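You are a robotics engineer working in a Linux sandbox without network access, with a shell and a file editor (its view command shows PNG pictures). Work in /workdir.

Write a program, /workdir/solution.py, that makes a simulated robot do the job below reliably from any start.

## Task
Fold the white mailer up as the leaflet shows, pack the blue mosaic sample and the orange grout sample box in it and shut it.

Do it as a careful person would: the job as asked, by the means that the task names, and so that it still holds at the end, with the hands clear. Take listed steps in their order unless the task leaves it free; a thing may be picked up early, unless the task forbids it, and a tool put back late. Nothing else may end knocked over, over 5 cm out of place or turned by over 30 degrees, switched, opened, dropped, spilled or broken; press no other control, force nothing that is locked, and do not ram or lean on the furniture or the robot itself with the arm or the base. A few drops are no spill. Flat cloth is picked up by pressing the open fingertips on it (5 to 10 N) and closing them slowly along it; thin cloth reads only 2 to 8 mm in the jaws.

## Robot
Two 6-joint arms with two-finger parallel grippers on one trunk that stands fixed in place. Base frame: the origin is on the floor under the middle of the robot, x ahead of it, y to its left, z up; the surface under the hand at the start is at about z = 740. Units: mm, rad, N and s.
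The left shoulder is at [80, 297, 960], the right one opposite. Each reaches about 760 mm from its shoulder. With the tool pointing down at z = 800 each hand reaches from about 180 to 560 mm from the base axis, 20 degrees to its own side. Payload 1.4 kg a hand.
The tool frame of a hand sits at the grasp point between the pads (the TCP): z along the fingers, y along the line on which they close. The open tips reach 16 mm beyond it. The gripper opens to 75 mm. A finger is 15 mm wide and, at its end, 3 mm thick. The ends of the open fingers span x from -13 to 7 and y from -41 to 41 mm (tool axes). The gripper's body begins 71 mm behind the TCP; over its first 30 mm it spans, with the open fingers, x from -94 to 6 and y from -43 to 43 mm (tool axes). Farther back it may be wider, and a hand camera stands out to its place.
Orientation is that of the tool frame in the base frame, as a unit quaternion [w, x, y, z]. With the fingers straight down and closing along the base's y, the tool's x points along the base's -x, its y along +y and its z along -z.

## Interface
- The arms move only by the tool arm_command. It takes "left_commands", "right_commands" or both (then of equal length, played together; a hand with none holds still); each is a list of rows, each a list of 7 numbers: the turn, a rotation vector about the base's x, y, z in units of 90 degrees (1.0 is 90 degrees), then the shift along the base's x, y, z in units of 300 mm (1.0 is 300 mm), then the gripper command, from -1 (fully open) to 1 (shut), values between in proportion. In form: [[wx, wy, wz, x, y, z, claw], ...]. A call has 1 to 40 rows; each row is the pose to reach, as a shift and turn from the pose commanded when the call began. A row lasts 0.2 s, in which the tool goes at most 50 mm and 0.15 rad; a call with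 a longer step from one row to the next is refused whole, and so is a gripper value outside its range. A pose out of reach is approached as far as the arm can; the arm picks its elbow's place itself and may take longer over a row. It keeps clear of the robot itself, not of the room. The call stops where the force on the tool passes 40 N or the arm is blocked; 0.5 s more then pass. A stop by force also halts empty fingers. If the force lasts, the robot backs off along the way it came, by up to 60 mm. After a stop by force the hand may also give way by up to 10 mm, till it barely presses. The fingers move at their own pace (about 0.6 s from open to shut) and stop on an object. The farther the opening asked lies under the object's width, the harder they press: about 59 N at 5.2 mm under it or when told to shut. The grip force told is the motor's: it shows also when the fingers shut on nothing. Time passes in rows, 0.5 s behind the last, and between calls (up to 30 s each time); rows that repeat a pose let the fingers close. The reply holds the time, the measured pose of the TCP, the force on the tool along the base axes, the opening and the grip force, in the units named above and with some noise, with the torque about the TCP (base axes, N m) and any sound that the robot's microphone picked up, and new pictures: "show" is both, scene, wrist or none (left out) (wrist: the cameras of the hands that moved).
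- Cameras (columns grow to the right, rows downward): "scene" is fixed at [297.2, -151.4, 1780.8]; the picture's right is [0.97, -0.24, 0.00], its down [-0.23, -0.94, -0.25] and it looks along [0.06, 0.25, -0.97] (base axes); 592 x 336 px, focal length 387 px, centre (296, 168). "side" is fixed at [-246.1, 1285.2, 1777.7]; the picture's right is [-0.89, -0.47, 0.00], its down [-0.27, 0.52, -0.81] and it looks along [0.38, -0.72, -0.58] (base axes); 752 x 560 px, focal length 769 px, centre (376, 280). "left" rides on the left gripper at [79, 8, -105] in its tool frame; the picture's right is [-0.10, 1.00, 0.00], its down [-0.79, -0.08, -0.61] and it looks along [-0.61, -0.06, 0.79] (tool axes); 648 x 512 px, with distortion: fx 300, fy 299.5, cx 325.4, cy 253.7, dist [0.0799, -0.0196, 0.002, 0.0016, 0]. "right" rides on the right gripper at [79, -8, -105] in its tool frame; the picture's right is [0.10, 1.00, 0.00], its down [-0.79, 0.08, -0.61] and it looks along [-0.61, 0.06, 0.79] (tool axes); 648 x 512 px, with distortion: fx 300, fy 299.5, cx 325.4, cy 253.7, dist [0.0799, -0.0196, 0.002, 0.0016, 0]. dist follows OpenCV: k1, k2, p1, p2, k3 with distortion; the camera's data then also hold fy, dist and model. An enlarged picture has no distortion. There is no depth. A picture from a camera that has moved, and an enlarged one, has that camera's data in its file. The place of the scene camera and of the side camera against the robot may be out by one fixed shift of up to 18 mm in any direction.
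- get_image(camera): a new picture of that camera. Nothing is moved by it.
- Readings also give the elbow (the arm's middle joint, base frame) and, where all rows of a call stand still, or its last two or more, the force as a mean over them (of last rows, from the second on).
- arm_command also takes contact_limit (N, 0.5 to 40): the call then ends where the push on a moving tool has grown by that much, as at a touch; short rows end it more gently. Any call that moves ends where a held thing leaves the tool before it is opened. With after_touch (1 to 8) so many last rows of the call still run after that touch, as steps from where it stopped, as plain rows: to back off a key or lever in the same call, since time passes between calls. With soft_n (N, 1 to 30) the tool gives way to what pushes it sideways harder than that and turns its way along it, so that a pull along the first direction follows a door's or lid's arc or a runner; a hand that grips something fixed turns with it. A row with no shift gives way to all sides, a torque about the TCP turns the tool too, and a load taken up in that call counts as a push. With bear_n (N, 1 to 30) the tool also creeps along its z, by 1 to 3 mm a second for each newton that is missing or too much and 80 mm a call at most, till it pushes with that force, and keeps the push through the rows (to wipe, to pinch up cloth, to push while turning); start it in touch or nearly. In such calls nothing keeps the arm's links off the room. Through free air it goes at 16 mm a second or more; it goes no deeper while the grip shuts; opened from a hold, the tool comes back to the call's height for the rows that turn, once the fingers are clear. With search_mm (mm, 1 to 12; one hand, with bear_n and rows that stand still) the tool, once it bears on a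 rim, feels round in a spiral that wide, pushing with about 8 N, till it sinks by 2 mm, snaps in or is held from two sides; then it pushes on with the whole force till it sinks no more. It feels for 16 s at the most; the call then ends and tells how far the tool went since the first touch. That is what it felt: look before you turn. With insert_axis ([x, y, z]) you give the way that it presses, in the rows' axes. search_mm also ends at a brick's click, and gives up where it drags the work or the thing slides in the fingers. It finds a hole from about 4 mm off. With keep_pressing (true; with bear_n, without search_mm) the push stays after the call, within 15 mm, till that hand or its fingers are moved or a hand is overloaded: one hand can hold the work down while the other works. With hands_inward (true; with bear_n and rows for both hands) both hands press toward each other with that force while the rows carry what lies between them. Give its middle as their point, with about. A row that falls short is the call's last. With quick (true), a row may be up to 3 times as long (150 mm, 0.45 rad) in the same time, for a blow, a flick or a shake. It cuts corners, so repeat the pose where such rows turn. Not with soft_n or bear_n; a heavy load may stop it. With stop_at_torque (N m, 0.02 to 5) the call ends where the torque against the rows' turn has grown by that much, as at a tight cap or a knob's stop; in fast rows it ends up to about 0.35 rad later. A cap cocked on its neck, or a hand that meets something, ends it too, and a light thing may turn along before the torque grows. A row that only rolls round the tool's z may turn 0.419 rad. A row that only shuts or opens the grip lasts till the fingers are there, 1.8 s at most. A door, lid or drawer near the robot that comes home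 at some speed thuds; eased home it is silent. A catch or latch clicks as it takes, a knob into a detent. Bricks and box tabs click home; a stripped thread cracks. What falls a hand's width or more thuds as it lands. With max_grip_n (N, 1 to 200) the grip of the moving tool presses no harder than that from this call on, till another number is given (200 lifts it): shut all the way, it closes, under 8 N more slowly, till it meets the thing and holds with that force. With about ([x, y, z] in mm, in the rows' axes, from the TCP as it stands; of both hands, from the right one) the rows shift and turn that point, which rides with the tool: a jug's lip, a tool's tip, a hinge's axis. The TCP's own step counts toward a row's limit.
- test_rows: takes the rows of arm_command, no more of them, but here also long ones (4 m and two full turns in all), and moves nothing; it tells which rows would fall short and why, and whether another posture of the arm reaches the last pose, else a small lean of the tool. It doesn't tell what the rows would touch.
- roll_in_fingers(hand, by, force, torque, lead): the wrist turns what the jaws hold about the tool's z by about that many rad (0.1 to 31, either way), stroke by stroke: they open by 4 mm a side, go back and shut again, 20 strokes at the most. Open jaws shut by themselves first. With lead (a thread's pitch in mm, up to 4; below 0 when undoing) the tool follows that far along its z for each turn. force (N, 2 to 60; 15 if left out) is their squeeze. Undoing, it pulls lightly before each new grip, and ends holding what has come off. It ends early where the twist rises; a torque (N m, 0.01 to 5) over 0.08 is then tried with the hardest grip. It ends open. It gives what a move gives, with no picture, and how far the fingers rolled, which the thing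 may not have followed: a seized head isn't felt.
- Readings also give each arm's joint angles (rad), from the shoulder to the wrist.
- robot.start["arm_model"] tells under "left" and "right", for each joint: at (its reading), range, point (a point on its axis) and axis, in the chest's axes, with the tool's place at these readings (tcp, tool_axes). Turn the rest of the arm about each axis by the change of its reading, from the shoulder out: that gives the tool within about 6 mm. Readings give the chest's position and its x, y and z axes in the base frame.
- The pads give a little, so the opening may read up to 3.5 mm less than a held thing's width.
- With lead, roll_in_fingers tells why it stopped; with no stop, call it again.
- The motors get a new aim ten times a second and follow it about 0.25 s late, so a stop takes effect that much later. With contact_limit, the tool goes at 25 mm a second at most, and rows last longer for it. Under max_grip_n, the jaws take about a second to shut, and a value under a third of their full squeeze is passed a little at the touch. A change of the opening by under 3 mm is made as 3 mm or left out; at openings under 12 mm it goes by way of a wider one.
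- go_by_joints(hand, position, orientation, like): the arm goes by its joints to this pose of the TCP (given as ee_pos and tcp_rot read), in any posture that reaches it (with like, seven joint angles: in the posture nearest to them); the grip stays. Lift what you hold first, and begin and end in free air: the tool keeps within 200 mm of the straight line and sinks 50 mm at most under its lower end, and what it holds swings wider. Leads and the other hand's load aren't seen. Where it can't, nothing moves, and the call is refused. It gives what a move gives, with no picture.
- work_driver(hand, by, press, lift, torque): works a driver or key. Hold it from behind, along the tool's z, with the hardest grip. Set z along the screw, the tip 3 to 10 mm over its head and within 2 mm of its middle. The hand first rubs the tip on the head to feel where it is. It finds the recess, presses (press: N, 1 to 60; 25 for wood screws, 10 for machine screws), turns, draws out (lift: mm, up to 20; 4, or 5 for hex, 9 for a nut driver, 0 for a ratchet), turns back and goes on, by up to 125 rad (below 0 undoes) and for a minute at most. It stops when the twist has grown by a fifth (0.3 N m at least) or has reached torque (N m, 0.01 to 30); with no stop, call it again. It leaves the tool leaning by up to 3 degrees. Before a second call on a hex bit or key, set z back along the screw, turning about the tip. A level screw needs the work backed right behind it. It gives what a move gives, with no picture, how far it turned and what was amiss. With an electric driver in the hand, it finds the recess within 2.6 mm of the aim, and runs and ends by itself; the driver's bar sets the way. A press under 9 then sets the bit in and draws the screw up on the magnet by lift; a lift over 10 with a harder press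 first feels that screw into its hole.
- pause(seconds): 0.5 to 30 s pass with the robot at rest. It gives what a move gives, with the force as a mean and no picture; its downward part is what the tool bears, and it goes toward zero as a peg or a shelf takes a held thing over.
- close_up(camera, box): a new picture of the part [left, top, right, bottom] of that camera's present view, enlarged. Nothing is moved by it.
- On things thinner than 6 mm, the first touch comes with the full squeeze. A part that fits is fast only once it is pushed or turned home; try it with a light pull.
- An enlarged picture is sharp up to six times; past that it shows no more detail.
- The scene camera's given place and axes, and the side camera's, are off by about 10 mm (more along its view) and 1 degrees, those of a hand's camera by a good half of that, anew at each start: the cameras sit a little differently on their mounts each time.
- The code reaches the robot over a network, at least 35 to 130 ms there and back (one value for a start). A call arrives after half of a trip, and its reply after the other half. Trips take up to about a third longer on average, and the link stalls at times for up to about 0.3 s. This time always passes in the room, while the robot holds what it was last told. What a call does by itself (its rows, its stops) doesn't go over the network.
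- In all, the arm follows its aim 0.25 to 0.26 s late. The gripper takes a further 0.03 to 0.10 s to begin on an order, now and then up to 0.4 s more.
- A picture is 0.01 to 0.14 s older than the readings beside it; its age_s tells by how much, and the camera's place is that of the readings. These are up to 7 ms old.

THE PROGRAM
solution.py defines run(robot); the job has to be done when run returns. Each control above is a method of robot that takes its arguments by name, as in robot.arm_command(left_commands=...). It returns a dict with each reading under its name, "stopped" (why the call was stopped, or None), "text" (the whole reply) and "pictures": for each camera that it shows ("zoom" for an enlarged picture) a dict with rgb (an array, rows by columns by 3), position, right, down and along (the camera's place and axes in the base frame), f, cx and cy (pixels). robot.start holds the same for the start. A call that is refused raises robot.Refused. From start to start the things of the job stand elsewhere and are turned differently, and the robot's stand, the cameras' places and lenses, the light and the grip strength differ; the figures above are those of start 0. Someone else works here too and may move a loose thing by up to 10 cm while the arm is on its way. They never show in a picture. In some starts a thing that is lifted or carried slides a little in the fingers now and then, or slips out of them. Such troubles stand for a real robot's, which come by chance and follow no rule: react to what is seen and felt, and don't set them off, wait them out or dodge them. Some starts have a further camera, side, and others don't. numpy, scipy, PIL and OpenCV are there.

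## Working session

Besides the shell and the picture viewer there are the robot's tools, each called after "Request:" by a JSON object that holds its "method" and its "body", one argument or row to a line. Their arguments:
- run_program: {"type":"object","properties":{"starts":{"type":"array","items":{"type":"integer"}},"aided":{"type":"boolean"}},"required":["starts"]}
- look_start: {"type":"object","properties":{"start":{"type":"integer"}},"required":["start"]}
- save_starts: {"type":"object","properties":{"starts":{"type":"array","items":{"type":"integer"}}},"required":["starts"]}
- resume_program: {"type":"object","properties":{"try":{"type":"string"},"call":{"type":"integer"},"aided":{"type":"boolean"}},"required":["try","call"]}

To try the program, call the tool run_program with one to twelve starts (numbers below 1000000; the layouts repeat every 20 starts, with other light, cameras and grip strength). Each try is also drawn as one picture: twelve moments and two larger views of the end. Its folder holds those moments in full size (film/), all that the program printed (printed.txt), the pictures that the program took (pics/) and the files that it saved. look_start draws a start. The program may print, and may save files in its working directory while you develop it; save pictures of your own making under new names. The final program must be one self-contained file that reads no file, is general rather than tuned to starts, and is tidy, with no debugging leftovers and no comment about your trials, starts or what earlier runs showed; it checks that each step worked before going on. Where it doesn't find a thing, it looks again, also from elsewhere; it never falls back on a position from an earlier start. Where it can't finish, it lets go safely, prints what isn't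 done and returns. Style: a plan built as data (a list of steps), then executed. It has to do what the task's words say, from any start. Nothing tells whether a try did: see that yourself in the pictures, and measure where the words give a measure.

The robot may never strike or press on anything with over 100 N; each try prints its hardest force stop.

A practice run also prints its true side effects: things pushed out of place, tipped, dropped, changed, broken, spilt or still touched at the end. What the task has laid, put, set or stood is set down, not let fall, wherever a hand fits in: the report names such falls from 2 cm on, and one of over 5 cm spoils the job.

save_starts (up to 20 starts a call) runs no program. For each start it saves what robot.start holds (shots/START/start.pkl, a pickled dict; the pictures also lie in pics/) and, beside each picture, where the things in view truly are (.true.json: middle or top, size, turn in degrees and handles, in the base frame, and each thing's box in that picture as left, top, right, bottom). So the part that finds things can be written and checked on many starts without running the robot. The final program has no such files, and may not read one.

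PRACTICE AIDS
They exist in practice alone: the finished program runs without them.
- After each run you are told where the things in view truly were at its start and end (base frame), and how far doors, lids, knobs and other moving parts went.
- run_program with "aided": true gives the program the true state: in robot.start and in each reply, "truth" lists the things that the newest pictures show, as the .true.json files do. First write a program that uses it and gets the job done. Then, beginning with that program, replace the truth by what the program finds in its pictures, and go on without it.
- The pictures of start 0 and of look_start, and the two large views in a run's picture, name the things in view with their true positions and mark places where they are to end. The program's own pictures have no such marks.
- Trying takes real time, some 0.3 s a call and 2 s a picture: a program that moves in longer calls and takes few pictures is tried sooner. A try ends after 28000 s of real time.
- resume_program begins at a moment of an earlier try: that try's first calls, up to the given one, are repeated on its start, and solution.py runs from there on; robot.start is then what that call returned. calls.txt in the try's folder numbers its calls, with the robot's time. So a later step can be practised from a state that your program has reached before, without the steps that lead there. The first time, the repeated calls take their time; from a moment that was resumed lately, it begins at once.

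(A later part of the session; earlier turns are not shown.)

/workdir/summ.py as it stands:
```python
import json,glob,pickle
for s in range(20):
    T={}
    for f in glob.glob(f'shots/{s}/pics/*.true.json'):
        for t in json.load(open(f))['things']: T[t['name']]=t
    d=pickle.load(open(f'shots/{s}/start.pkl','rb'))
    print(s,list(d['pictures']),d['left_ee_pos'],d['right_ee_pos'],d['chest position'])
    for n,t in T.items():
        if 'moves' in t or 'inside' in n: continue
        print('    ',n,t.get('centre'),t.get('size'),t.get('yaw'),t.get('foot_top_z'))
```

```bash
cd /workdir/dev; cat job.py folds.py dev2.py x1.py dry2.py mk2.sh last.sh mont.py draw.py
```

```text
# ---------------------------------------------------------------- moving among the things

OTHER = {"left": "right", "right": "left"}
SIGN = {"left": 1, "right": -1, "back": 1, "front": -1}
PARK = {"left": vec(0.9, -0.1, 1.5, 1.3, 0, 0), "right": vec(-0.9, -0.1, 1.5, 1.3, 0, 0)}
DEPTH = np.r_[-FINGER[:, 2], -FINGER[:, 2], np.full(len(PALM) + 18, 200.0)]
NO_PUSH = np.zeros(6)


def wrench(*loads):
    """The push of forces that act at offsets from the middle of the fingertips."""
    return np.r_[sum(f for _, f in loads), sum(cross(r, f) for r, f in loads)]


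class Bench(Rig):
    """The robot with what it knows of the things on the table."""

    def __init__(self, robot):
        super().__init__(robot)
        self.mailer, self.leaflet, self.board = None, 2000.0, None
        self.dice = np.random.default_rng(0)

    def balls(self, side, q=None, jaws=None):
        hand = self.hands[side]
        q = hand.q if q is None else q
        return arm_balls(side, q + hand.drift(q, hand.error), hand.gap if jaws is None else jaws)

    def rooms(self, side, q, jaws, frames, other, touching=()):
        """The room that each ball of an arm has to each thing."""
        balls = self.balls(side, q, jaws)
        P, r = balls[:, :3], balls[:, 3]
        rooms = {"table": P[:, 2] - TABLE - r,
                 "trunk": block_distance(P, (-100, -450, 795), (160, 450, 860)) - r - 15,
                 "leaflet": (self.leaflet - P[:, 0]) * 0.8 + (P[:, 2] - TABLE) * 0.6 - r}
        if self.board is not None:
            rooms["samples"] = block_distance(P, self.board - (100, 100, 50), self.board + (100, 100, 0)) - r
        if other is not None:
            rooms["other arm"] = (cdist(P, other[:, :3]) - other[:, 3]).min(1) - r - 15
        for name, frame_ in frames.items():
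            rooms[name] = panel_distance(name, frame_, P) - r + 1000 * (DEPTH < 200) * (name in touching)
        return rooms

    def margin(self, side, tip, R, jaws, mailer, touching=(), other=None):
        """How safely a hand can work in this pose, in mm; parts near the fingertips need less room."""
        q = self.hands[side].posture(tip, R)
        if slack(q) < 0:
            return -100 + 100 * max(slack(q), -1), "reach"
        scale, deep = np.clip(80 / DEPTH, 1, 4), DEPTH > 12
        rooms = self.rooms(side, q, jaws, mailer.frames(), other, touching)
        bend = math.pi + math.atan2(60, 245) - q[2], q[2] - 0.6
        return min((100 * min(slack(q), *bend), "reach"), *(((room * scale)[deep].min(), name) for name, room in rooms.items()))

    def choose(self, side, options, poses, touching=(), enough=18):
        """The first option whose poses (tip, axes, jaws, mailer) leave enough room, else the roomiest."""
        best, other = (-1e9, None, None), self.balls(OTHER[side])
        for option in options:
            worst = (1e9, None)
            for pose in poses(*option):
                worst = min(worst, self.margin(side, *pose, touching, other))
                if worst[0] <= best[0]:
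                    break
            if worst[0] > best[0]:
                best = (*worst, option)
            if best[0] >= enough:
                break
        if best[0] < -6:
            raise Trouble("the %s hand has no room to work (%s)" % (side, best[1]))
        self.chosen = best
        return best[2]

    def route(self, side, goal, jaws):
        """Postures that lead to the goal through free air."""
        hand, frames, other = self.hands[side], self.mailer.frames(), self.balls(OTHER[side])
        reach = vec(450, 450, 400, 260, 190, 110)

        def room(q):
            return min(r.min() for r in self.rooms(side, q, jaws, frames, other).values())

        def length(a, b):
            return np.linalg.norm((b - a) * reach)

        ends = [(q, room(q) - 2) for q in (hand.q, goal)]

        def free(a, b, wanted):
            t, total = 0.0, length(a, b) + 1e-6
            while t < 1:
                q = a + t * (b - a)
                spare = room(q) - min(wanted, *(r + 0.03 * length(q, end) for end, r in ends))
                if spare < 0:
                    return False
                t += max(8, 0.8 * spare) / total
            return True

        for wanted in (28, 18, 10):
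            if free(hand.q, goal, wanted):
                return [goal]
            shares, spreads = self.dice.uniform(-0.1, 1.1, (260, 1)), self.dice.uniform(0.1, 0.7, (260, 1))
            vias = hand.q + shares * (goal - hand.q) + spreads * (self.dice.normal(size=(260, 6)) * 0.6 + (0, -0.4, -0.5, 0, 0, 0))
            vias = sorted(np.clip(vias, Q_MIN + 0.15, Q_MAX - 0.15), key=lambda q: length(hand.q, q) + length(q, goal))
            firsts, lasts = [], []
            for q in (q for q in vias if q[2] > 0.7 and room(q) > wanted):
                first, last = free(hand.q, q, wanted), free(q, goal, wanted)
                if first and last:
                    return [q, goal]
                for way in [[q, b] for b in lasts[:6] if first] + [[a, q] for a in firsts[:6] if last]:
                    if free(*way, wanted):
                        return way + [goal]
                firsts, lasts = firsts + [q] * first, lasts + [q] * last
        raise Trouble("the %s hand finds no free way" % side)

    def fly(self, side, tip, R, jaws, **options):
        q = self.hands[side].posture(tip, R)
        if slack(q) < 0:
            raise Trouble("the %s hand cannot reach %s" % (side, np.round(tip)))
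        self.swing(side, self.route(side, q, max(jaws, self.hands[side].gap)), jaws, **options)
        self.hands[side].goal = tip, R

    def park(self, side):
        if np.abs(self.hands[side].q - PARK[side]).max() > 0.1:
            self.swing(side, self.route(side, PARK[side], self.hands[side].gap))

    def go(self, side, *stops, **options):
        self.move({side: stops}, **options)

    def wait(self, seconds):
        self.call("pause", seconds=seconds)

    def let_go(self, side, jaws, back):
        """Opens the jaws where they stand and draws the hand back by that vector."""
        self.anchor(side)
        self.go(side, (None, None, jaws, NO_PUSH), rest=2)
        self.go(side, (self.hands[side].goal[0] + back,), step=20, rest=0)


# ---------------------------------------------------------------- folding

FLIPS = (1, -1)
CARD = 3.0


def jaw(crease, roll, inner, gap):
    """The middle of the fingertips when the one on the crease's inner side stands at inner."""
    return inner + crease.ray(roll) * gap / 2


def pinch_ear(bench, wall):
    """Lifts the wall's left ear off the table: one fingertip pins the card, the other bears on the ear's edge."""
    side, name, along, slant, top = "left", "left %s ear" % wall, 90 * SIGN[wall], -2.5, 34
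    hand, crease = bench.hands[side], Crease(bench.mailer, name)
    lean, flip = bench.choose(side, product((0, -10, 10, -20, 20), FLIPS), lambda lean, flip: [
        (jaw(crease, a, crease.at(along, -3, 0, 3), 66), crease.axes(a, lean, flip), 66, bench.mailer) for a in (slant, top)], PANELS)

    def stop(inner, roll, gap, jaws=None, pin=0.0, rest=0.0, pull=0.0):
        half = crease.ray(roll) * gap / 2
        return inner + half, crease.axes(roll, lean, flip), jaws, wrench((-half, pin * DOWN), (half, rest * DOWN - pull * crease.out))

    def inner():
        return hand.pose()[0] - crease.ray(slant) * hand.gap / 2

    bench.fly(side, *stop(crease.at(along, -3, 0, 45), slant, 66)[:2], 66)
    bench.go(side, stop(crease.at(along, -3, 0, 9), slant, 66))
    bench.settle(side, within=0.8)
    if not bench.touch(side, DOWN, 15, 4):
        raise Trouble("the blank was not felt")
    bench.go(side, stop(inner(), slant, 66, None, 22, 3))
    while hand.grip < 2 and hand.jaws > 55:
        bench.go(side, (None, None, hand.jaws - 3.2), rest=3)
    bench.go(side, (None, None, None, stop(inner(), slant, 62, None, 24, 2, 6)[3]))
    if hand.grip < 10:
        bench.go(side, (None, None, hand.jaws - 3.2), rest=3)
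    bench.note("squeeze", side)
    pivot = inner()
    bench.go(side, *[stop(pivot, a, hand.gap, None, 22, -0.5, 6) for a in range(1, top + 1, 3)], turn=1.6)
    bench.note("rolled", side)
    bench.wait(3)
    bench.let_go(side, WIDE, 40 * crease.ray(top + 60))
    bench.look({name: 17})
    if bench.mailer.angles[name] < 9:
        raise Trouble("the ear did not come up")


def raise_wall(bench, wall, top, place):
    """Takes the raised ear by its edges and turns the wall up with it; on the way the blank slides to place."""
    side, along, slant, start = "left", 127, -3.0, bench.mailer
    hand, far = bench.hands[side], max(0, place[0] - start.place[0]) * (wall == "back")
    carry = 22 + far / 7
    share = [(slant, 0), (12, 0), (22, 0.3 if far > 40 else 0), (carry + 1, 1), (top, 1)]
    course = [(a, np.interp(a, *zip(*share))) for a in np.arange(slant, 22, 4)]
    course += [(np.interp(t, [s for _, s in share[2:4]], [22, carry + 1]), t) for t in np.linspace(share[2][1], 1, 8)]
    course += [(a, 1) for a in np.linspace(carry + 1, top, 8)[1:]]

    def stage(roll, t):
        mailer = start.but({wall: roll - slant}, start.place + t * (place - start.place))
        return Crease(mailer, wall), mailer

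    def poses(lean, flip):
        for roll, t in course[::-4]:
            crease, mailer = stage(roll, t)
            yield crease.at(along, 33, roll - slant, 3), crease.axes(roll, lean, flip), 56, mailer

    lean, flip = bench.choose(side, product((0, 10, -10, 20, -20), FLIPS), poses, (wall, "left %s ear" % wall, "left outer", "left wing"))
    crease = Crease(start, wall)
    R = crease.axes(slant, lean, flip)
    bench.fly(side, crease.at(along, 32, 0, 55), R, 70)
    bench.go(side, (crease.at(along, 32, 0, 9), R))
    bench.settle(side)
    if not bench.touch(side, DOWN, 15, 4):
        raise Trouble("the blank was not felt")
    height = crease.locate(hand.pose()[0])[2]
    bench.go(side, (crease.at(along, 32.5, 0, height), R, 0, 3 * DOWN), rest=3, max_grip_n=50)
    bench.note("edge grip", side)
    if not 51 < hand.gap < 58:
        raise Trouble("the ear is not between the fingers")
    _, radius, height = crease.locate(hand.pose()[0])
    stops = []
    for roll, t in course[1:]:
        crease, _ = stage(roll, t)
        stops.append((crease.at(along, radius, roll - slant, height), crease.axes(roll, lean, flip), None,
                      wrench((-30 * crease.ray(roll), (1.5 + 4 * max(0, roll - carry) / 40) * DOWN))))
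    bench.go(side, *stops, step=8, turn=3)
    bench.note("raised", side)
    bench.mailer = stage(top, 1)[1]
    bench.wait(7)
    bench.let_go(side, 64, 45 * unit(crease.ray(top + 90) + 0.15 * UP))
    bench.look({wall: 0.56 * (top - slant)}, moved=12)
    if bench.mailer.angles[wall] < 0.4 * top:
        raise Trouble("the %s wall did not come up" % wall)


import pickle, base64, zlib, builtins, traceback
np.set_printoptions(precision=1,suppress=True,linewidth=190)
def print(*a,**k):
    with open('out.txt','a') as f: builtins.print(*a,file=f)
KEYS={'front wall':'front','back wall':'back','lid':'lid','tuck flap':'flap','lid flap':'flap','flap':'flap'}
for _s in('left','right'): KEYS.update({_s+' front ear':_s+' front ear',_s+' back ear':_s+' back ear',_s+' outer wall':_s+' outer',_s+' wall top':_s+' top',_s+' inner wall':_s+' inner',_s+' lid wing':_s+' wing'})
def short(angles): return ' '.join(''.join(w[0] for w in k.split()).upper()+('l' if k=='flap' else '')+'=%.0f'%v for k,v in sorted(angles.items()) if abs(v)>2)
class Dev(BASE if 'BASE' in globals() else Bench):
    n=0; pics=False
    def call(s,name,**a):
        r=Rig.call(s,name,**a); s.n+=1
        if name=='arm_command':
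            odd=[l for l in r['text'].split('\n') if l and not l.startswith(('left_','right_','t:','chest','left joints','right joints','stops so far'))]
            if odd: print('TEXT',s.n,odd)
        return r
    def choose(s,side,*a,**k):
        o=Bench.choose(s,side,*a,**k); print('   choose',side,'%.0f'%s.chosen[0],s.chosen[1:]); return o
    def note(s,tag,side):
        x=s.hands[side]; p,R=x.pose(); B=rz(s.mailer.place[2])
        print(s.n,'  ',tag,side[0],'tip',B.T@(p-s.mailer.at(0,0,0)),'err',B.T@(p-x.goal[0]),'rot',np.degrees(B.T@rotvec(R@x.goal[1].T)),'F',B.T@x.felt(),'gap',x.gap,'grip',x.grip)
    def zoom(s,cam,P,mm):
        c=s.views[cam]; Q=(P-c['position'])@axes_of(c); u,v=project(c,Q); H,W=c['shape'][:2]; b=min(H/2,c['f']*mm/Q[2]/2); a=b*W/H
        u=np.clip(u,a,W-a); v=np.clip(v,b,H-b)
        return s.call('close_up',camera=cam,box=[int(u-a),int(v-b),int(u+a),int(v+b)])
    def truth(s,tag='',cams=None,mm=430):
        T={}; s.shots={}
        for cam in cams or ['side' if 'side' in s.views else 'scene']:
            r=s.zoom(cam,s.mailer.at(30,0,70),mm); T.update({t['name']:t for t in r.get('truth',[])}); s.shots[cam]=r['pictures'].get('zoom')
        ang={KEYS.get(n[13:],n):t['now'] for n,t in T.items() if 'now' in t}; m=T.get('white mailer'); place=None; s.T=T
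        if m:
            place=vec(*m['centre'][:2],m['yaw']+90); f=Mailer((0,0,0),{**s.mailer.angles,**ang}).frames(); A=[];Bs=[]
            for n,t in T.items():
                k=KEYS.get(n[13:]); mid={'front':(-95.4,0),'back':(95.5,0),'lid':(189,0),'outer':(0,134.5),'top':(0,169.5),'inner':(0,204)}.get(k and k.split()[-1])
                if mid and abs(ang.get(k,0))<3: A.append((f[k][0]@vec(mid[0],mid[1]*(-1 if 'right' in k else 1),1.5)+f[k][1])[:2]); Bs.append(t['centre'][:2])
            if len(A)>=2:
                A=np.array(A+[(0,0)]); Bs=np.array(Bs+[m['centre'][:2]]); a=A-A.mean(0); b=Bs-Bs.mean(0); yaw=np.degrees(np.arctan2((a[:,0]*b[:,1]-a[:,1]*b[:,0]).sum(),(a*b).sum()))
                if abs(yaw-place[2])<1: place[2]=yaw
            if not hasattr(s,'bias'): s.bias=s.mailer.place-place
            place=place+s.bias
        print(s.n,'t=%.0f'%s.reply.get('t',0),tag,'box',place,'off',None if m is None else (place-s.mailer.place,m['centre'][2],m['tilt']),short(ang))
        return place,ang
    def look(s,expect=(),moved=4):
        s.mailer=s.mailer.but(expect)
        if 'MOCK' in globals(): return
        prior=s.mailer; place,ang=s.truth('look',list(s.views))
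        s.mailer=s.mailer.but(ang,place)
        for h in s.hands: s.shots[h]=s.call('get_image',camera=h)['pictures'][h]
        pickle.dump(dict(shots=s.shots,prior=(prior.place,prior.angles),true=(s.mailer.place,s.mailer.angles),expect=dict(expect),bias=s.bias,hands={h:dict(x.__dict__) for h,x in s.hands.items()},T=s.T),open('look_%03d.pkl'%s.n,'wb'))
    def save(s,tag):
        d={k:v for k,v in s.__dict__.items() if k not in('robot','reply','hands','shots','T','dice','mailer')}; d['hands']={h:dict(x.__dict__) for h,x in s.hands.items()}; d['mailer']=(s.mailer.place,s.mailer.angles)
        pickle.dump(d,open('state_%s.pkl'%tag,'wb')); print('SAVED',tag,'call',s.n)
def dev(robot):
    if 'STATE' in globals():
        g=Dev.__new__(Dev); d=pickle.loads(zlib.decompress(base64.b64decode(STATE))); g.__dict__.update(d); g.robot=robot; g.reply=robot.start; g.dice=np.random.default_rng(0); g.mailer=Mailer(*d['mailer'])
        for h,v in d['hands'].items():
            x=Hand.__new__(Hand); x.__dict__.update(v); g.hands[h]=x
        return g
    g=Dev(robot)
    g.views={k:{**{a:b for a,b in v.items() if a!='rgb'},'shape':v['rgb'].shape} for k,v in g.views.items()}
    T={t['name']:t for t in robot.start['truth']}; m=T['white mailer']; place=vec(*m['centre'][:2],m['yaw']+90); g.mailer=Mailer(place)
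    g.leaflet=max(g.mailer.at(309,y,0)[0] for y in(-80,80))+10
    g.board=vec(*np.mean([T[n]['centre'][:2] for n in('blue mosaic sample','orange grout sample box')],0),772)
    if 'MOCK' in globals():
        g.park('right'); return g
    rng=np.random.default_rng(1); shots={h:[] for h in SHOULDER}; DN=np.diag([-1.,1,-1])
    for h,o in (('right','left'),('left','right')):
        g.park(o); x=g.hands[h]
        while len(shots[h])<8:
            p=g.mailer.at(rng.uniform(-90,90),rng.uniform(-130,130),rng.uniform(60,120))
            R=rz(np.degrees(np.arctan2(*(p-SHOULDER[h])[1::-1])))@ry(rng.uniform(-40,25))@rx(rng.uniform(-35,35))@rz(rng.uniform(-100,100))@DN
            cam=p+R@vec(79,0,-121); al=R@vec(-0.61,0,0.79)
            if al[2]>-0.65 or g.margin(h,p,R,75,g.mailer)[0]<15: continue
            hit=rz(-g.mailer.place[2])@(cam+al*(740-cam[2])/al[2]-g.mailer.at(0,0,0))
            if abs(hit[1])>150 or not -90<hit[0]<200: continue
            g.fly(h,p,R,75,show='wrist'); sh=shot_of(x,g.reply['pictures'][h],g.mailer.place)
            if sh: shots[h].append(sh); g.mailer.place=adjust(g,{k:v for k,v in shots.items() if v},g.mailer.place)
            else: print('no fit')
        print(h,'%.2f'%x.misfit,x.error[:6]*1e3,x.error[6:9],g.mailer.place)
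    g.look(); g.save('cal')
    return g
def run(robot):
    g=dev(robot)
    try: exp(g)
    except Exception as e: print(traceback.format_exc()[-500:])
def exp(g):
    g.park('right')
    pinch_ear(g,'back'); g.save('a')
    raise_wall(g,'back',56,vec(max(g.mailer.place[0],390),205,0)); g.save('b')
    pinch_ear(g,'front'); g.save('c')
    raise_wall(g,'front',38,vec(390,205,0)); g.save('d')
# dry run of solution.py on an ideal robot. dry2.py [-v] [-d] [layout numbers]  (-d draws /tmp/m.png at each note)
import sys,os,importlib.util,numpy as np,time,pickle,json,glob
os.makedirs('/tmp/dry',exist_ok=True); os.chdir('/tmp/dry')
sp=importlib.util.spec_from_file_location('solution','/workdir/solution.py'); S=importlib.util.module_from_spec(sp); sp.loader.exec_module(S); S.MOCK=True
exec(open('/workdir/dev/draw.py').read(),S.__dict__)
class Fake:
    start={}
    def __getattr__(s,n): return lambda **k: {'text':'','stopped':None,'pictures':{}}
class Any(float):
    __lt__=__gt__=__le__=__ge__=lambda s,o: s.ok
def send(g,aims,**o):
    g.n+=1; n=max(map(len,aims.values())); last={s:h.aim for s,h in g.hands.items()}; wp=wh=99; g.secs=getattr(g,'secs',0)+.6
    for k in range(n):
        nxt={s:(aims[s][min(k,len(aims[s])-1)][0] if s in aims else last[s]) for s in last}
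        g.secs+=.2*max(S.rows_between(s,last[s],nxt[s]) for s in aims)
        m=1+int(max(np.abs(nxt[s]-last[s]).max() for s in last)/0.08)
        for t in np.arange(1,m+1)/m:
            B={s:S.arm_balls(s,last[s]+t*(nxt[s]-last[s]),g.hands[s].gap) for s in last}; a,b=B.values()
            wp=min(wp,min((S.block_distance(B[s][:,:3],(-100,-450,795),(160,450,860))-B[s][:,3]).min() for s in aims))
            wh=min(wh,(S.cdist(a[:,:3],b[:,:3])-a[:,None,3]-b[None,:,3]).min())
        last=nxt
    if wp<15 or wh<12: S.print('!! call',g.n,'platform %.0f hands %.0f'%(wp,wh))
    for s,a in aims.items():
        h=g.hands[s]; h.aim,h.jaws=a[-1]; h.gap=max(h.jaws,0); h.q=h.posture(*h.goal); h.aim=h.q.copy(); h.grip=12
        if h.jaws<=0:
            who=[f.function for f in __import__('inspect').stack(0)]; h.gap=next((v for k,v in S.MOCKGAP.items() if k in who),0); h.grip=50
def touch(g,side,way,far,*a,**k):
    h=g.hands[side]; g.move({side:[(h.goal[0]+way*min(far,6),None)]}); return True
S.Rig.send=send; S.Rig.touch=touch
if not hasattr(S,'MOCKGAP'): S.MOCKGAP={}
S.MOCKGAP={'raise_wall':55,'hold_back':2.5,'roll_side':9,'pack':48,'shift':9,'hold_side':9,'bend':2.5,**S.MOCKGAP}
ims=[]; note=S.Dev.note
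def note2(g,tag,side):
    if '-v' in sys.argv: note(g,tag,side)
    if '-d' in sys.argv: ims.append(S.draw(g.mailer.place,g.mailer.angles,{s:(h.q,h.gap) for s,h in g.hands.items()},*getattr(S,'VIEW',(150,28)),size=380,text=tag))
S.Dev.note=note2
for n in [int(a) for a in sys.argv[1:] if a[0]!='-'] or [3]:
    if os.path.exists('out.txt'): os.remove('out.txt')
    F=Fake(); F.start=pickle.load(open(f'/workdir/shots/{n}/start.pkl','rb'))
    F.start['truth']=[t for f in glob.glob(f'/workdir/shots/{n}/pics/*.true.json') for t in json.load(open(f))['things']]
    t=time.time(); S.run(F); o=open('out.txt').read() if os.path.exists('out.txt') else ''
    if '-v' in sys.argv: print(o)
    else:
        ch=[l.split() for l in o.split('\n') if l.startswith('   choose')]
        print(n,'%.0fs'%(time.time()-t),' '.join(c[2]+(':'+''.join(c[3:5])[2:9].strip("',(") if int(c[2])<8 else '') for c in ch),[l for l in o.split('\n') if l.startswith('!!') or 'Error' in l or 'Trouble:' in l])
if ims: S.sheet(ims[-20:],5 if len(ims)>8 else 4)
#!/bin/bash
# mk2.sh exp.py [state.pkl]
cd /workdir/dev; cat core.py vis.py rig.py calib.py box.py job.py folds.py dev2.py $1 > /workdir/solution.py
if [ -n "$2" ]; then python3 -c "
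import sys,base64,zlib,pickle
b=open('$2','rb').read(); print('resume at call',pickle.loads(b)['n'],file=sys.stderr); print('STATE=%r'%base64.b64encode(zlib.compress(b)))" >> /workdir/solution.py; fi
python3 -m py_compile /workdir/solution.py
#!/bin/bash
ls -d /workdir/runs/* | sort | tail -1
import sys,cv2,numpy as np,glob
# mont.py out cols width files...
out,cols,w=sys.argv[1],int(sys.argv[2]),int(sys.argv[3]); ims=[]
for f in sys.argv[4:]:
    im=cv2.imread(f); im=cv2.resize(im,(w,int(im.shape[0]*w/im.shape[1])),interpolation=cv2.INTER_AREA if w<im.shape[1] else cv2.INTER_CUBIC)
    cv2.putText(im,f.split('/')[-1][:-4],(4,14),0,0.45,(0,255,255),1); ims.append(im)
rows=[]
for i in range(0,len(ims),cols):
    r=ims[i:i+cols]; h=max(x.shape[0] for x in r); R=np.zeros((h,w*cols,3),np.uint8)
    for k,x in enumerate(r): R[:x.shape[0],k*w:k*w+w]=x
    rows.append(R)
cv2.imwrite(out,np.vstack(rows))
# offline drawing of mailer + arms (painter's algorithm)
def draw(place,angles,arms,az=200,el=30,size=420,span=520,centre=(0,0,60),text=''):
    O,B=vec(place[0],place[1],TABLE),rz(place[2]); im=np.full((size,size,3),(120,160,190),np.uint8)
    v=vec(cosd(az)*cosd(el),sind(az)*cosd(el),sind(el)); r=unit(cross(UP,v)) if el<89 else vec(-sind(az),cosd(az),0); u=cross(v,r); k=size/span; c=vec(*centre)
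    px=lambda P:np.column_stack([(P-c)@r*k+size/2,size/2-(P-c)@u*k]); items=[]
    for n,(R,t) in folded(angles).items():
        o=np.array(PANELS[n][3],float); N,d=BORDERS[n]; lo,hi=o.min(0),o.max(0)
        G=np.stack(np.meshgrid(np.arange(lo[0],hi[0]+.1,1.2/k),np.arange(lo[1],hi[1]+.1,1.2/k)),-1).reshape(-1,2); e=(G@N.T-d).max(1); G,e=G[e<=0],e[e<=0]
        P=np.column_stack([G,np.full(len(G),1.5)])@R.T+t; sh=170+80*abs(R[:,2]@unit([.3,.5,.8]))
        items.append((P,np.where(e[:,None]>-1.5/k,60,sh)*np.ones(3)))
    for side,(q,gap) in arms.items():
        for *p,rad in arm_balls(side,q,gap):
            p=B.T@(vec(*p)-O); g=np.arange(-rad,rad+.01,.9/k); a,b=[x.ravel() for x in np.meshgrid(g,g)]; m=a*a+b*b<=rad*rad; a,b=a[m],b[m]; h=np.sqrt(rad*rad-a*a-b*b)
            items.append((p+a[:,None]*r+b[:,None]*u+h[:,None]*v,(0.45+0.55*h/rad)[:,None]*(vec(200,90,60) if side=='left' else vec(60,90,200))))
    P=np.vstack([i[0] for i in items]); C=np.vstack([i[1] for i in items]); o=np.argsort(P@v); uv=px(P[o]).astype(int); C=C[o]
    zb=np.full((size,size),-1e9); z=(P@v)[o]
    for du,dv in((0,0),(1,0),(0,1),(1,1)):
        w=uv+[du,dv]; m=((w>=0)&(w<size)).all(1); m[m]&=z[m]>zb[w[m,1],w[m,0]]; im[w[m,1],w[m,0]]=C[m]; zb[w[m,1],w[m,0]]=z[m]
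    cv2.putText(im,text,(4,14),0,.45,(0,0,0),1); return im
def sheet(ims,cols=4,out='/tmp/m.png'):
    ims=ims+[ims[0]*0]*(-len(ims)%cols); cv2.imwrite(out,np.vstack([np.hstack(ims[i:i+cols]) for i in range(0,len(ims),cols)]))
```

```bash
cd /workdir/dev; ./mk2.sh x1.py; python3 summ.py 2>/dev/null || python3 ../summ.py | head -30
```

```text
Traceback (most recent call last):
  File "/workdir/dev/../summ.py", line 6, in <module>
    d=pickle.load(open(f'shots/{s}/start.pkl','rb'))
                  ~~~~^^^^^^^^^^^^^^^^^^^^^^^^^^^^^
FileNotFoundError: [Errno 2] No such file or directory: 'shots/0/start.pkl'
```

Request:
{"method": "run_program", "body": {
  "starts": [3],
  "aided": true
}}

```text
start 3: the program ran to its end; ended at 195 s after 113 calls; force stops 0; side effects: none; picture: runs/042_start3/film.png
truly, at the start (base frame, mm): white mailer middle [397.0, 145.0, 741.0], turned -91.0 degrees; blue mosaic sample middle [439.0, -185.0, 760.0], turned -83.0 degrees; white mailer inside top [401.0, 145.0, 743.0], turned -91.0 degrees; orange grout sample box middle [528.0, -176.0, 761.0], turned -88.0 degrees; white mailer front wall middle [302.0, 147.0, 741.0], turned to 0.0 degrees (shut 90.0, open 0.0); white mailer left front ear middle [305.0, 275.0, 741.0], turned to -0.0 degrees (shut 90.0, open 0.0); white mailer left outer wall middle [400.0, 280.0, 741.0], turned to 0.0 degrees (shut 90.0, open 0.0); white mailer left wall top middle [400.0, 314.0, 741.0], turned to 0.0 degrees (shut 90.0, open 0.0); white mailer back wall middle [493.0, 143.0, 741.0], turned to -0.0 degrees (shut 90.0, open 0.0); white mailer left back ear middle [494.0, 271.0, 741.0], turned to 0.0 degrees (shut 90.0, open 0.0); white mailer right front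 ear middle [300.0, 18.0, 741.0], turned to -0.0 degrees (shut 90.0, open 0.0); white mailer left inner wall middle [401.0, 349.0, 741.0], turned to 0.0 degrees (shut 90.0, open 0.0); white mailer right outer wall middle [394.0, 10.0, 741.0], turned to 0.0 degrees (shut 90.0, open 0.0); blue work shorts middle [514.0, -368.0, 772.0], its own corners (two of the hem, then the upper outer ends) [[554.0, -320.0, 741.0], [444.0, -340.0, 741.0], [427.0, -317.0, 766.0], [557.0, -277.0, 745.0]], the middle of its top edge [429.0, -360.0, 785.0], 20% lying open; white mailer right wall top middle [393.0, -25.0, 741.0], turned to 0.0 degrees (shut 90.0, open 0.0); white mailer right back ear middle [489.0, 14.0, 741.0], turned to 0.0 degrees (shut 90.0, open 0.0)
truly, at the end (base frame, mm): white mailer middle [395.0, 193.0, 742.0], turned -92.0 degrees; blue mosaic sample middle [439.0, -185.0, 760.0], turned -83.0 degrees; white mailer inside top [399.0, 193.0, 743.0], turned -92.0 degrees; orange grout sample box middle [528.0, -176.0, 761.0], turned -88.0 degrees; white mailer left front ear middle [310.0, 324.0, 759.0], turned to 16.4 degrees (shut 90.0, open 0.0); white mailer left outer wall middle [400.0, 328.0, 741.0], turned to -0.0 degrees (shut 90.0, open 0.0); white mailer left wall top middle [402.0, 363.0, 742.0], turned to 0.3 degrees (shut 90.0, open 0.0); white mailer left inner wall middle [403.0, 397.0, 742.0], turned to 0.0 degrees (shut 90.0, open 0.0); white mailer front wall middle [302.0, 197.0, 751.0], turned to 18.6 degrees (shut 90.0, open 0.0); white mailer left back ear middle [489.0, 317.0, 761.0], turned to 15.8 degrees (shut 90.0, open 0.0); white mailer back wall middle [488.0, 190.0, 754.0], turned to 23.0 degrees (shut 90.0, open 0.0);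 white mailer left lid wing middle [581.0, 302.0, 790.0], turned to 0.1 degrees (shut 90.0, open 0.0); white mailer lid middle [575.0, 186.0, 789.0], turned to -1.1 degrees (shut 90.0, open 0.0); white mailer right front ear middle [298.0, 68.0, 751.0], turned to 0.0 degrees (shut 90.0, open 0.0); white mailer right outer wall middle [390.0, 58.0, 742.0], turned to 0.1 degrees (shut 90.0, open 0.0); white mailer right back ear middle [482.0, 61.0, 753.0], turned to -0.0 degrees (shut 90.0, open 0.0)
truly, parts that move: white mailer front wall turns from 90 (shut) to 0 (open) degrees: 0 at the start, 0 to 39.2 on the way, 18.6 at the end; white mailer left front ear turns from 90 (shut) to 0 (open) degrees: -0 at the start, -0 to 38 on the way, 16.4 at the end; white mailer left outer wall turns from 90 (shut) to 0 (open) degrees: 0 at the start, -0.4 to 0 on the way, -0 at the end; white mailer left wall top turns from 90 (shut) to 0 (open) degrees: 0 at the start, 0 to 0.3 on the way, 0.3 at the end; white mailer back wall turns from 90 (shut) to 0 (open) degrees: -0 at the start, -0.1 to 59 on the way, 23 at the end; white mailer left back ear turns from 90 (shut) to 0 (open) degrees: 0 at the start, 0 to 38.8 on the way, 15.8 at the end; white mailer right front ear turns from 90 (shut) to 0 (open) degrees: -0 at the start, -0 to -0 on the way, 0 at the end; white mailer left inner wall turns from 90 (shut) to 0 (open) degrees: 0 at the start, 0 to 0 on the way, 0 at the end
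```

```bash
cd /workdir; cat $(dev/last.sh)/out.txt; python3 summ.py; ls $(dev/last.sh)
```

```text
right 0.66 [  0.  -10.1   1.8 -41.3 -71.1  47.7] [-7.1 -0.3  1.6] [416.4 136.1  -2.2]
left 0.76 [ 27.2  -2.9   5.5  12.9 -13.7 -20.8] [ 1.1 -4.3 12.2] [397.5 150.4   0. ]
20 t=0 look box [397.5 150.4   0. ] off (array([ 0.,  0., -0.]), 741.0, 0) 
SAVED cal call 22
   choose left 32 ('table', (0, 1))
38    squeeze l tip [ 91.8 129.2   2.6] err [-0.6 -2.1 -0.8] rot [-0.   0.  -0.1] F [  0.2  -2.3 -22. ] gap 62.2 grip 15.0
39    rolled l tip [ 91.8 122.9  23.2] err [-0.  -1.   1.9] rot [0.1 0.1 0. ] F [  1.   -5.1 -17.5] gap 60.3 grip 3.5
44 t=0 look box [397.5 151.4   0.2] off (array([0. , 1. , 0.2]), 742.0, 0) LBE=17
SAVED a call 46
   choose left 18 ('floor', (0, 1))
62    edge grip l tip [ 96.9 126.    3.1] err [ 0.4 -1.  -0.4] rot [-0.3 -0.1  0.1] F [-0.4 -0.1 -2.5] gap 55.0 grip 46.5
63    raised l tip [ 77.4 172.8  28.9] err [-2.9 -7.5 -1.7] rot [-1.4  0.  -1.1] F [-1.5  0.9 -3.6] gap 55.0 grip 46.1
68 t=0 look box [396.5 196.4  -0.2] off (array([-1. , -8.6, -0.2]), 742.0, 0) B=23 LBE=16
SAVED b call 70
   choose left 25 ('trunk', (0, 1))
85    squeeze l tip [-91.1 129.1   2.6] err [-0.3  0.1 -0. ] rot [0.1 0.1 0.2] F [  0.7  -2.4 -19.7] gap 61.0 grip 8.8
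86    rolled l tip [-91.1 123.5  22. ] err [ 0.  -0.4  1. ] rot [-0.1  0.4  0.3] F [  1.4  -5.4 -16.5] gap 59.4 grip 0.0
91 t=0 look box [396.5 196.4  -0.2] off (array([0., 0., 0.]), 742.0, 0) B=23 LBE=16 LFE=17
SAVED c call 93
   choose left 27 ('reach', (0, 1))
105    edge grip l tip [-97.8 127.4   2.6] err [-1.3  0.4 -0.3] rot [0.1 0.2 0.3] F [-0.4  0.1 -0.2] gap 55.0 grip 47.3
106    raised l tip [-89.2 132.6  22.1] err [ 6.5 -2.6 -2.4] rot [-1.  -1.7  0. ] F [-1.7  0.8 -3.3] gap 55.0 grip 46.2
111 t=0 look box [395.5 198.4  -1. ] off (array([ 5.5, -6.6, -1. ]), 742.0, 0) B=23 F=19 LBE=16 LFE=16
SAVED d call 113
0 ['scene', 'right', 'left', 'side'] [296.6, 258.4, 952.2] [299.7, -402.0, 977.5] [-0.1, 0.1, 959.9]
     white mailer [315.0, 242.0, 741.0] [206.0, 128.0, 3.0] -88.0 [740.0, 743.0]
     blue mosaic sample [332.0, -121.0, 760.0] [105.0, 50.0, 17.0] -90.0 [752.0, 769.0]
     orange grout sample box [422.0, -124.0, 761.0] [90.0, 46.0, 18.0] -95.0 [752.0, 770.0]
     blue work shorts [414.0, -318.0, 772.0] None None None
1 ['scene', 'right', 'left', 'side'] [367.2, 460.8, 952.1] [297.3, -257.9, 1019.6] [-0.1, -0.0, 960.0]
     white mailer [276.0, 66.0, 741.0] [206.0, 128.0, 3.0] -107.0 [740.0, 743.0]
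     blue mosaic sample [261.0, -256.0, 760.0] [105.0, 50.0, 17.0] -86.0 [752.0, 769.0]
     orange grout sample box [351.0, -252.0, 761.0] [90.0, 46.0, 18.0] -91.0 [752.0, 770.0]
     sample board [306.0, -254.0, 746.0] [140.0, 180.0, 12.0] -88.0 [740.0, 752.0]
     blue work shorts [414.0, -468.0, 772.0] None None None
2 ['scene', 'right', 'left', 'side'] [297.0, 257.4, 1026.8] [273.4, -15.8, 954.5] [0.1, -0.1, 960.1]
     white mailer [301.0, 284.0, 741.0] [206.0, 128.0, 3.0] -82.0 [740.0, 743.0]
     blue mosaic sample [230.0, -182.0, 760.0] [105.0, 50.0, 17.0] -85.0 [752.0, 769.0]
     orange grout sample box [319.0, -177.0, 761.0] [90.0, 46.0, 18.0] -90.0 [752.0, 770.0]
     sample board [274.0, -180.0, 746.0] [140.0, 180.0, 12.0] -87.0 [740.0, 752.0]
3 ['scene', 'right', 'left', 'side'] [349.4, 181.5, 953.2] [333.7, -514.2, 952.7] [-0.2, -0.2, 960.0]
     white mailer [397.0, 145.0, 741.0] [206.0, 128.0, 3.0] -91.0 [740.0, 743.0]
     blue mosaic sample [439.0, -185.0, 760.0] [105.0, 50.0, 17.0] -83.0 [752.0, 769.0]
     orange grout sample box [528.0, -176.0, 761.0] [90.0, 46.0, 18.0] -88.0 [752.0, 770.0]
     blue work shorts [514.0, -368.0, 772.0] None None None
4 ['scene', 'right', 'left', 'side'] [317.3, 237.1, 1009.7] [273.4, -18.9, 953.3] [-0.0, -0.0, 960.2]
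     white mailer [266.0, 249.0, 741.0] [206.0, 128.0, 3.0] -121.0 [740.0, 743.0]
     blue mosaic sample [247.0, -142.0, 760.0] [105.0, 50.0, 17.0] -82.0 [752.0, 769.0]
     orange grout sample box [336.0, -133.0, 761.0] [90.0, 46.0, 18.0] -87.0 [752.0, 770.0]
     sample board [291.0, -138.0, 746.0] [140.0, 180.0, 12.0] -84.0 [740.0, 752.0]
5 ['scene', 'right', 'left', 'side'] [317.7, 235.4, 1027.2] [289.3, -427.0, 952.2] [-0.1, 0.1, 960.1]
     white mailer [371.0, 194.0, 741.0] [206.0, 128.0, 3.0] -67.0 [740.0, 743.0]
     blue mosaic sample [399.0, -114.0, 760.0] [105.0, 50.0, 17.0] -97.0 [752.0, 769.0]
     orange grout sample box [487.0, -128.0, 761.0] [90.0, 46.0, 18.0] -102.0 [752.0, 770.0]
     blue work shorts [464.0, -318.0, 772.0] None None None
6 ['scene', 'right', 'left', 'side'] [313.0, 119.0, 952.9] [337.1, -511.4, 954.3] [0.1, 0.1, 959.9]
     white mailer [389.0, 150.0, 741.0] [206.0, 128.0, 3.0] -96.0 [740.0, 743.0]
     blue mosaic sample [403.0, -182.0, 760.0] [105.0, 50.0, 17.0] -83.0 [752.0, 769.0]
     orange grout sample box [493.0, -174.0, 761.0] [90.0, 46.0, 18.0] -88.0 [752.0, 770.0]
     blue work shorts [514.0, -368.0, 772.0] None None None
7 ['scene', 'right', 'left', 'side'] [328.9, 291.9, 1022.2] [301.3, -399.4, 950.9] [-0.0, 0.2, 960.1]
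     white mailer [251.0, 242.0, 741.0] [206.0, 128.0, 3.0] -83.0 [740.0, 743.0]
     blue mosaic sample [348.0, -136.0, 760.0] [105.0, 50.0, 17.0] -85.0 [752.0, 769.0]
     orange grout sample box [438.0, -131.0, 761.0] [90.0, 46.0, 18.0] -90.0 [752.0, 770.0]
     blue work shorts [414.0, -318.0, 772.0] None None None
8 ['scene', 'right', 'left', 'side'] [262.5, 81.4, 1006.8] [278.4, -574.0, 953.3] [0.0, -0.0, 960.0]
     white mailer [324.0, 68.0, 741.0] [206.0, 128.0, 3.0] -110.0 [740.0, 743.0]
     blue mosaic sample [354.0, -271.0, 760.0] [105.0, 50.0, 17.0] -98.0 [752.0, 769.0]
     orange grout sample box [442.0, -286.0, 761.0] [90.0, 46.0, 18.0] -103.0 [752.0, 770.0]
     blue work shorts [464.0, -468.0, 772.0] None None None
9 ['scene', 'right', 'left', 'side'] [263.3, 77.5, 991.3] [334.2, -208.6, 990.5] [0.0, 0.2, 960.0]
     white mailer [342.0, 97.0, 741.0] [206.0, 128.0, 3.0] -71.0 [740.0, 743.0]
     blue mosaic sample [369.0, -217.0, 760.0] [105.0, 50.0, 17.0] -94.0 [752.0, 769.0]
     orange grout sample box [459.0, -226.0, 761.0] [90.0, 46.0, 18.0] -99.0 [752.0, 770.0]
     sample board [414.0, -222.0, 746.0] [140.0, 180.0, 12.0] -96.0 [740.0, 752.0]
10 ['scene', 'right', 'left', 'side'] [255.9, 474.4, 1013.9] [272.6, -454.9, 952.2] [0.1, -0.1, 960.0]
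     white mailer [465.0, 157.0, 741.0] [206.0, 128.0, 3.0] -61.0 [740.0, 743.0]
     blue mosaic sample [429.0, -174.0, 760.0] [105.0, 50.0, 17.0] -90.0 [752.0, 769.0]
     orange grout sample box [519.0, -177.0, 761.0] [90.0, 46.0, 18.0] -95.0 [752.0, 770.0]
     blue work shorts [564.0, -368.0, 772.0] None None None
     sample board [474.0, -176.0, 746.0] [140.0, 180.0, 12.0] -92.0 [740.0, 752.0]
11 ['scene', 'right', 'left', 'side'] [359.1, 164.1, 953.7] [271.6, -450.1, 1002.4] [0.2, 0.0, 960.0]
     white mailer [405.0, 163.0, 741.0] [206.0, 128.0, 3.0] -104.0 [740.0, 743.0]
     blue mosaic sample [350.0, -187.0, 760.0] [105.0, 50.0, 17.0] -86.0 [752.0, 769.0]
     orange grout sample box [440.0, -184.0, 761.0] [90.0, 46.0, 18.0] -91.0 [752.0, 770.0]
12 ['scene', 'right', 'left', 'side'] [324.2, 225.5, 991.0] [285.7, -425.1, 995.3] [-0.0, -0.1, 959.9]
     white mailer [446.0, 212.0, 741.0] [206.0, 128.0, 3.0] -95.0 [740.0, 743.0]
     blue mosaic sample [388.0, -138.0, 760.0] [105.0, 50.0, 17.0] -77.0 [752.0, 769.0]
     orange grout sample box [477.0, -121.0, 761.0] [90.0, 46.0, 18.0] -82.0 [752.0, 770.0]
     blue work shorts [514.0, -318.0, 772.0] None None None
13 ['scene', 'right', 'left', 'side'] [313.9, 239.1, 1013.0] [286.1, -427.0, 951.0] [0.0, -0.1, 960.0]
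     white mailer [264.0, 191.0, 741.0] [206.0, 128.0, 3.0] -72.0 [740.0, 743.0]
     blue mosaic sample [299.0, -178.0, 760.0] [105.0, 50.0, 17.0] -70.0 [752.0, 769.0]
     orange grout sample box [384.0, -149.0, 761.0] [90.0, 46.0, 18.0] -75.0 [752.0, 770.0]
     blue work shorts [364.0, -368.0, 772.0] None None None
14 ['scene', 'right', 'left', 'side'] [294.4, 157.4, 1015.7] [314.1, -114.6, 994.9] [0.0, 0.2, 959.9]
     white mailer [304.0, 182.0, 741.0] [206.0, 128.0, 3.0] -85.0 [740.0, 743.0]
     blue mosaic sample [355.0, -173.0, 760.0] [105.0, 50.0, 17.0] -93.0 [752.0, 769.0]
     orange grout sample box [445.0, -180.0, 761.0] [90.0, 46.0, 18.0] -98.0 [752.0, 770.0]
     sample board [400.0, -177.0, 746.0] [140.0, 180.0, 12.0] -95.0 [740.0, 752.0]
15 ['scene', 'right', 'left', 'side'] [255.8, 92.7, 1012.4] [285.2, -173.1, 990.1] [0.2, 0.0, 960.1]
     white mailer [312.0, 68.0, 741.0] [206.0, 128.0, 3.0] -103.0 [740.0, 743.0]
     blue mosaic sample [464.0, -223.0, 760.0] [105.0, 50.0, 17.0] 78.0 [752.0, 769.0]
     orange grout sample box [376.0, -202.0, 761.0] [90.0, 46.0, 18.0] 73.0 [752.0, 770.0]
     sample board [420.0, -212.0, 746.0] [140.0, 180.0, 12.0] 76.0 [740.0, 752.0]
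16 ['scene', 'right', 'left', 'side'] [316.1, 112.1, 953.3] [308.1, -131.0, 1004.4] [0.0, -0.1, 959.9]
     white mailer [376.0, 143.0, 741.0] [206.0, 128.0, 3.0] -67.0 [740.0, 743.0]
     blue mosaic sample [381.0, -189.0, 760.0] [105.0, 50.0, 17.0] -85.0 [752.0, 769.0]
     orange grout sample box [471.0, -185.0, 761.0] [90.0, 46.0, 18.0] -90.0 [752.0, 770.0]
     sample board [426.0, -187.0, 746.0] [140.0, 180.0, 12.0] -87.0 [740.0, 752.0]
17 ['scene', 'right', 'left', 'side'] [287.2, 171.1, 1003.7] [270.8, -37.8, 954.5] [-0.1, -0.1, 960.0]
     white mailer [296.0, 219.0, 741.0] [206.0, 128.0, 3.0] -84.0 [740.0, 743.0]
     blue mosaic sample [244.0, -138.0, 760.0] [105.0, 50.0, 17.0] 162.0 [752.0, 769.0]
     orange grout sample box [213.0, -222.0, 761.0] [90.0, 46.0, 18.0] 157.0 [752.0, 770.0]
     sample board [228.0, -180.0, 746.0] [140.0, 180.0, 12.0] 160.0 [740.0, 752.0]
18 ['scene', 'right', 'left', 'side'] [259.7, 88.3, 1017.4] [368.6, -239.1, 953.0] [0.0, 0.1, 960.0]
     white mailer [309.0, 86.0, 741.0] [206.0, 128.0, 3.0] -120.0 [740.0, 743.0]
     blue mosaic sample [268.0, -221.0, 760.0] [105.0, 50.0, 17.0] -90.0 [752.0, 769.0]
     orange grout sample box [358.0, -224.0, 761.0] [90.0, 46.0, 18.0] -95.0 [752.0, 770.0]
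     sample board [313.0, -222.0, 746.0] [140.0, 180.0, 12.0] -92.0 [740.0, 752.0]
     blue work shorts [414.0, -418.0, 772.0] None None None
19 ['scene', 'right', 'left', 'side'] [322.7, 227.5, 952.4] [281.7, -433.3, 952.0] [-0.0, -0.0, 960.1]
     white mailer [346.0, 182.0, 741.0] [206.0, 128.0, 3.0] -97.0 [740.0, 743.0]
     blue mosaic sample [400.0, -155.0, 760.0] [105.0, 50.0, 17.0] 89.0 [752.0, 769.0]
     orange grout sample box [310.0, -150.0, 761.0] [90.0, 46.0, 18.0] 84.0 [752.0, 770.0]
     blue work shorts [464.0, -368.0, 772.0] None None None
calls.txt
film
film.png
look_022.pkl
look_046.pkl
look_070.pkl
look_093.pkl
look_113.pkl
out.txt
pics
printed.txt
solution.py
state_a.pkl
state_b.pkl
state_c.pkl
state_cal.pkl
state_d.pkl
```

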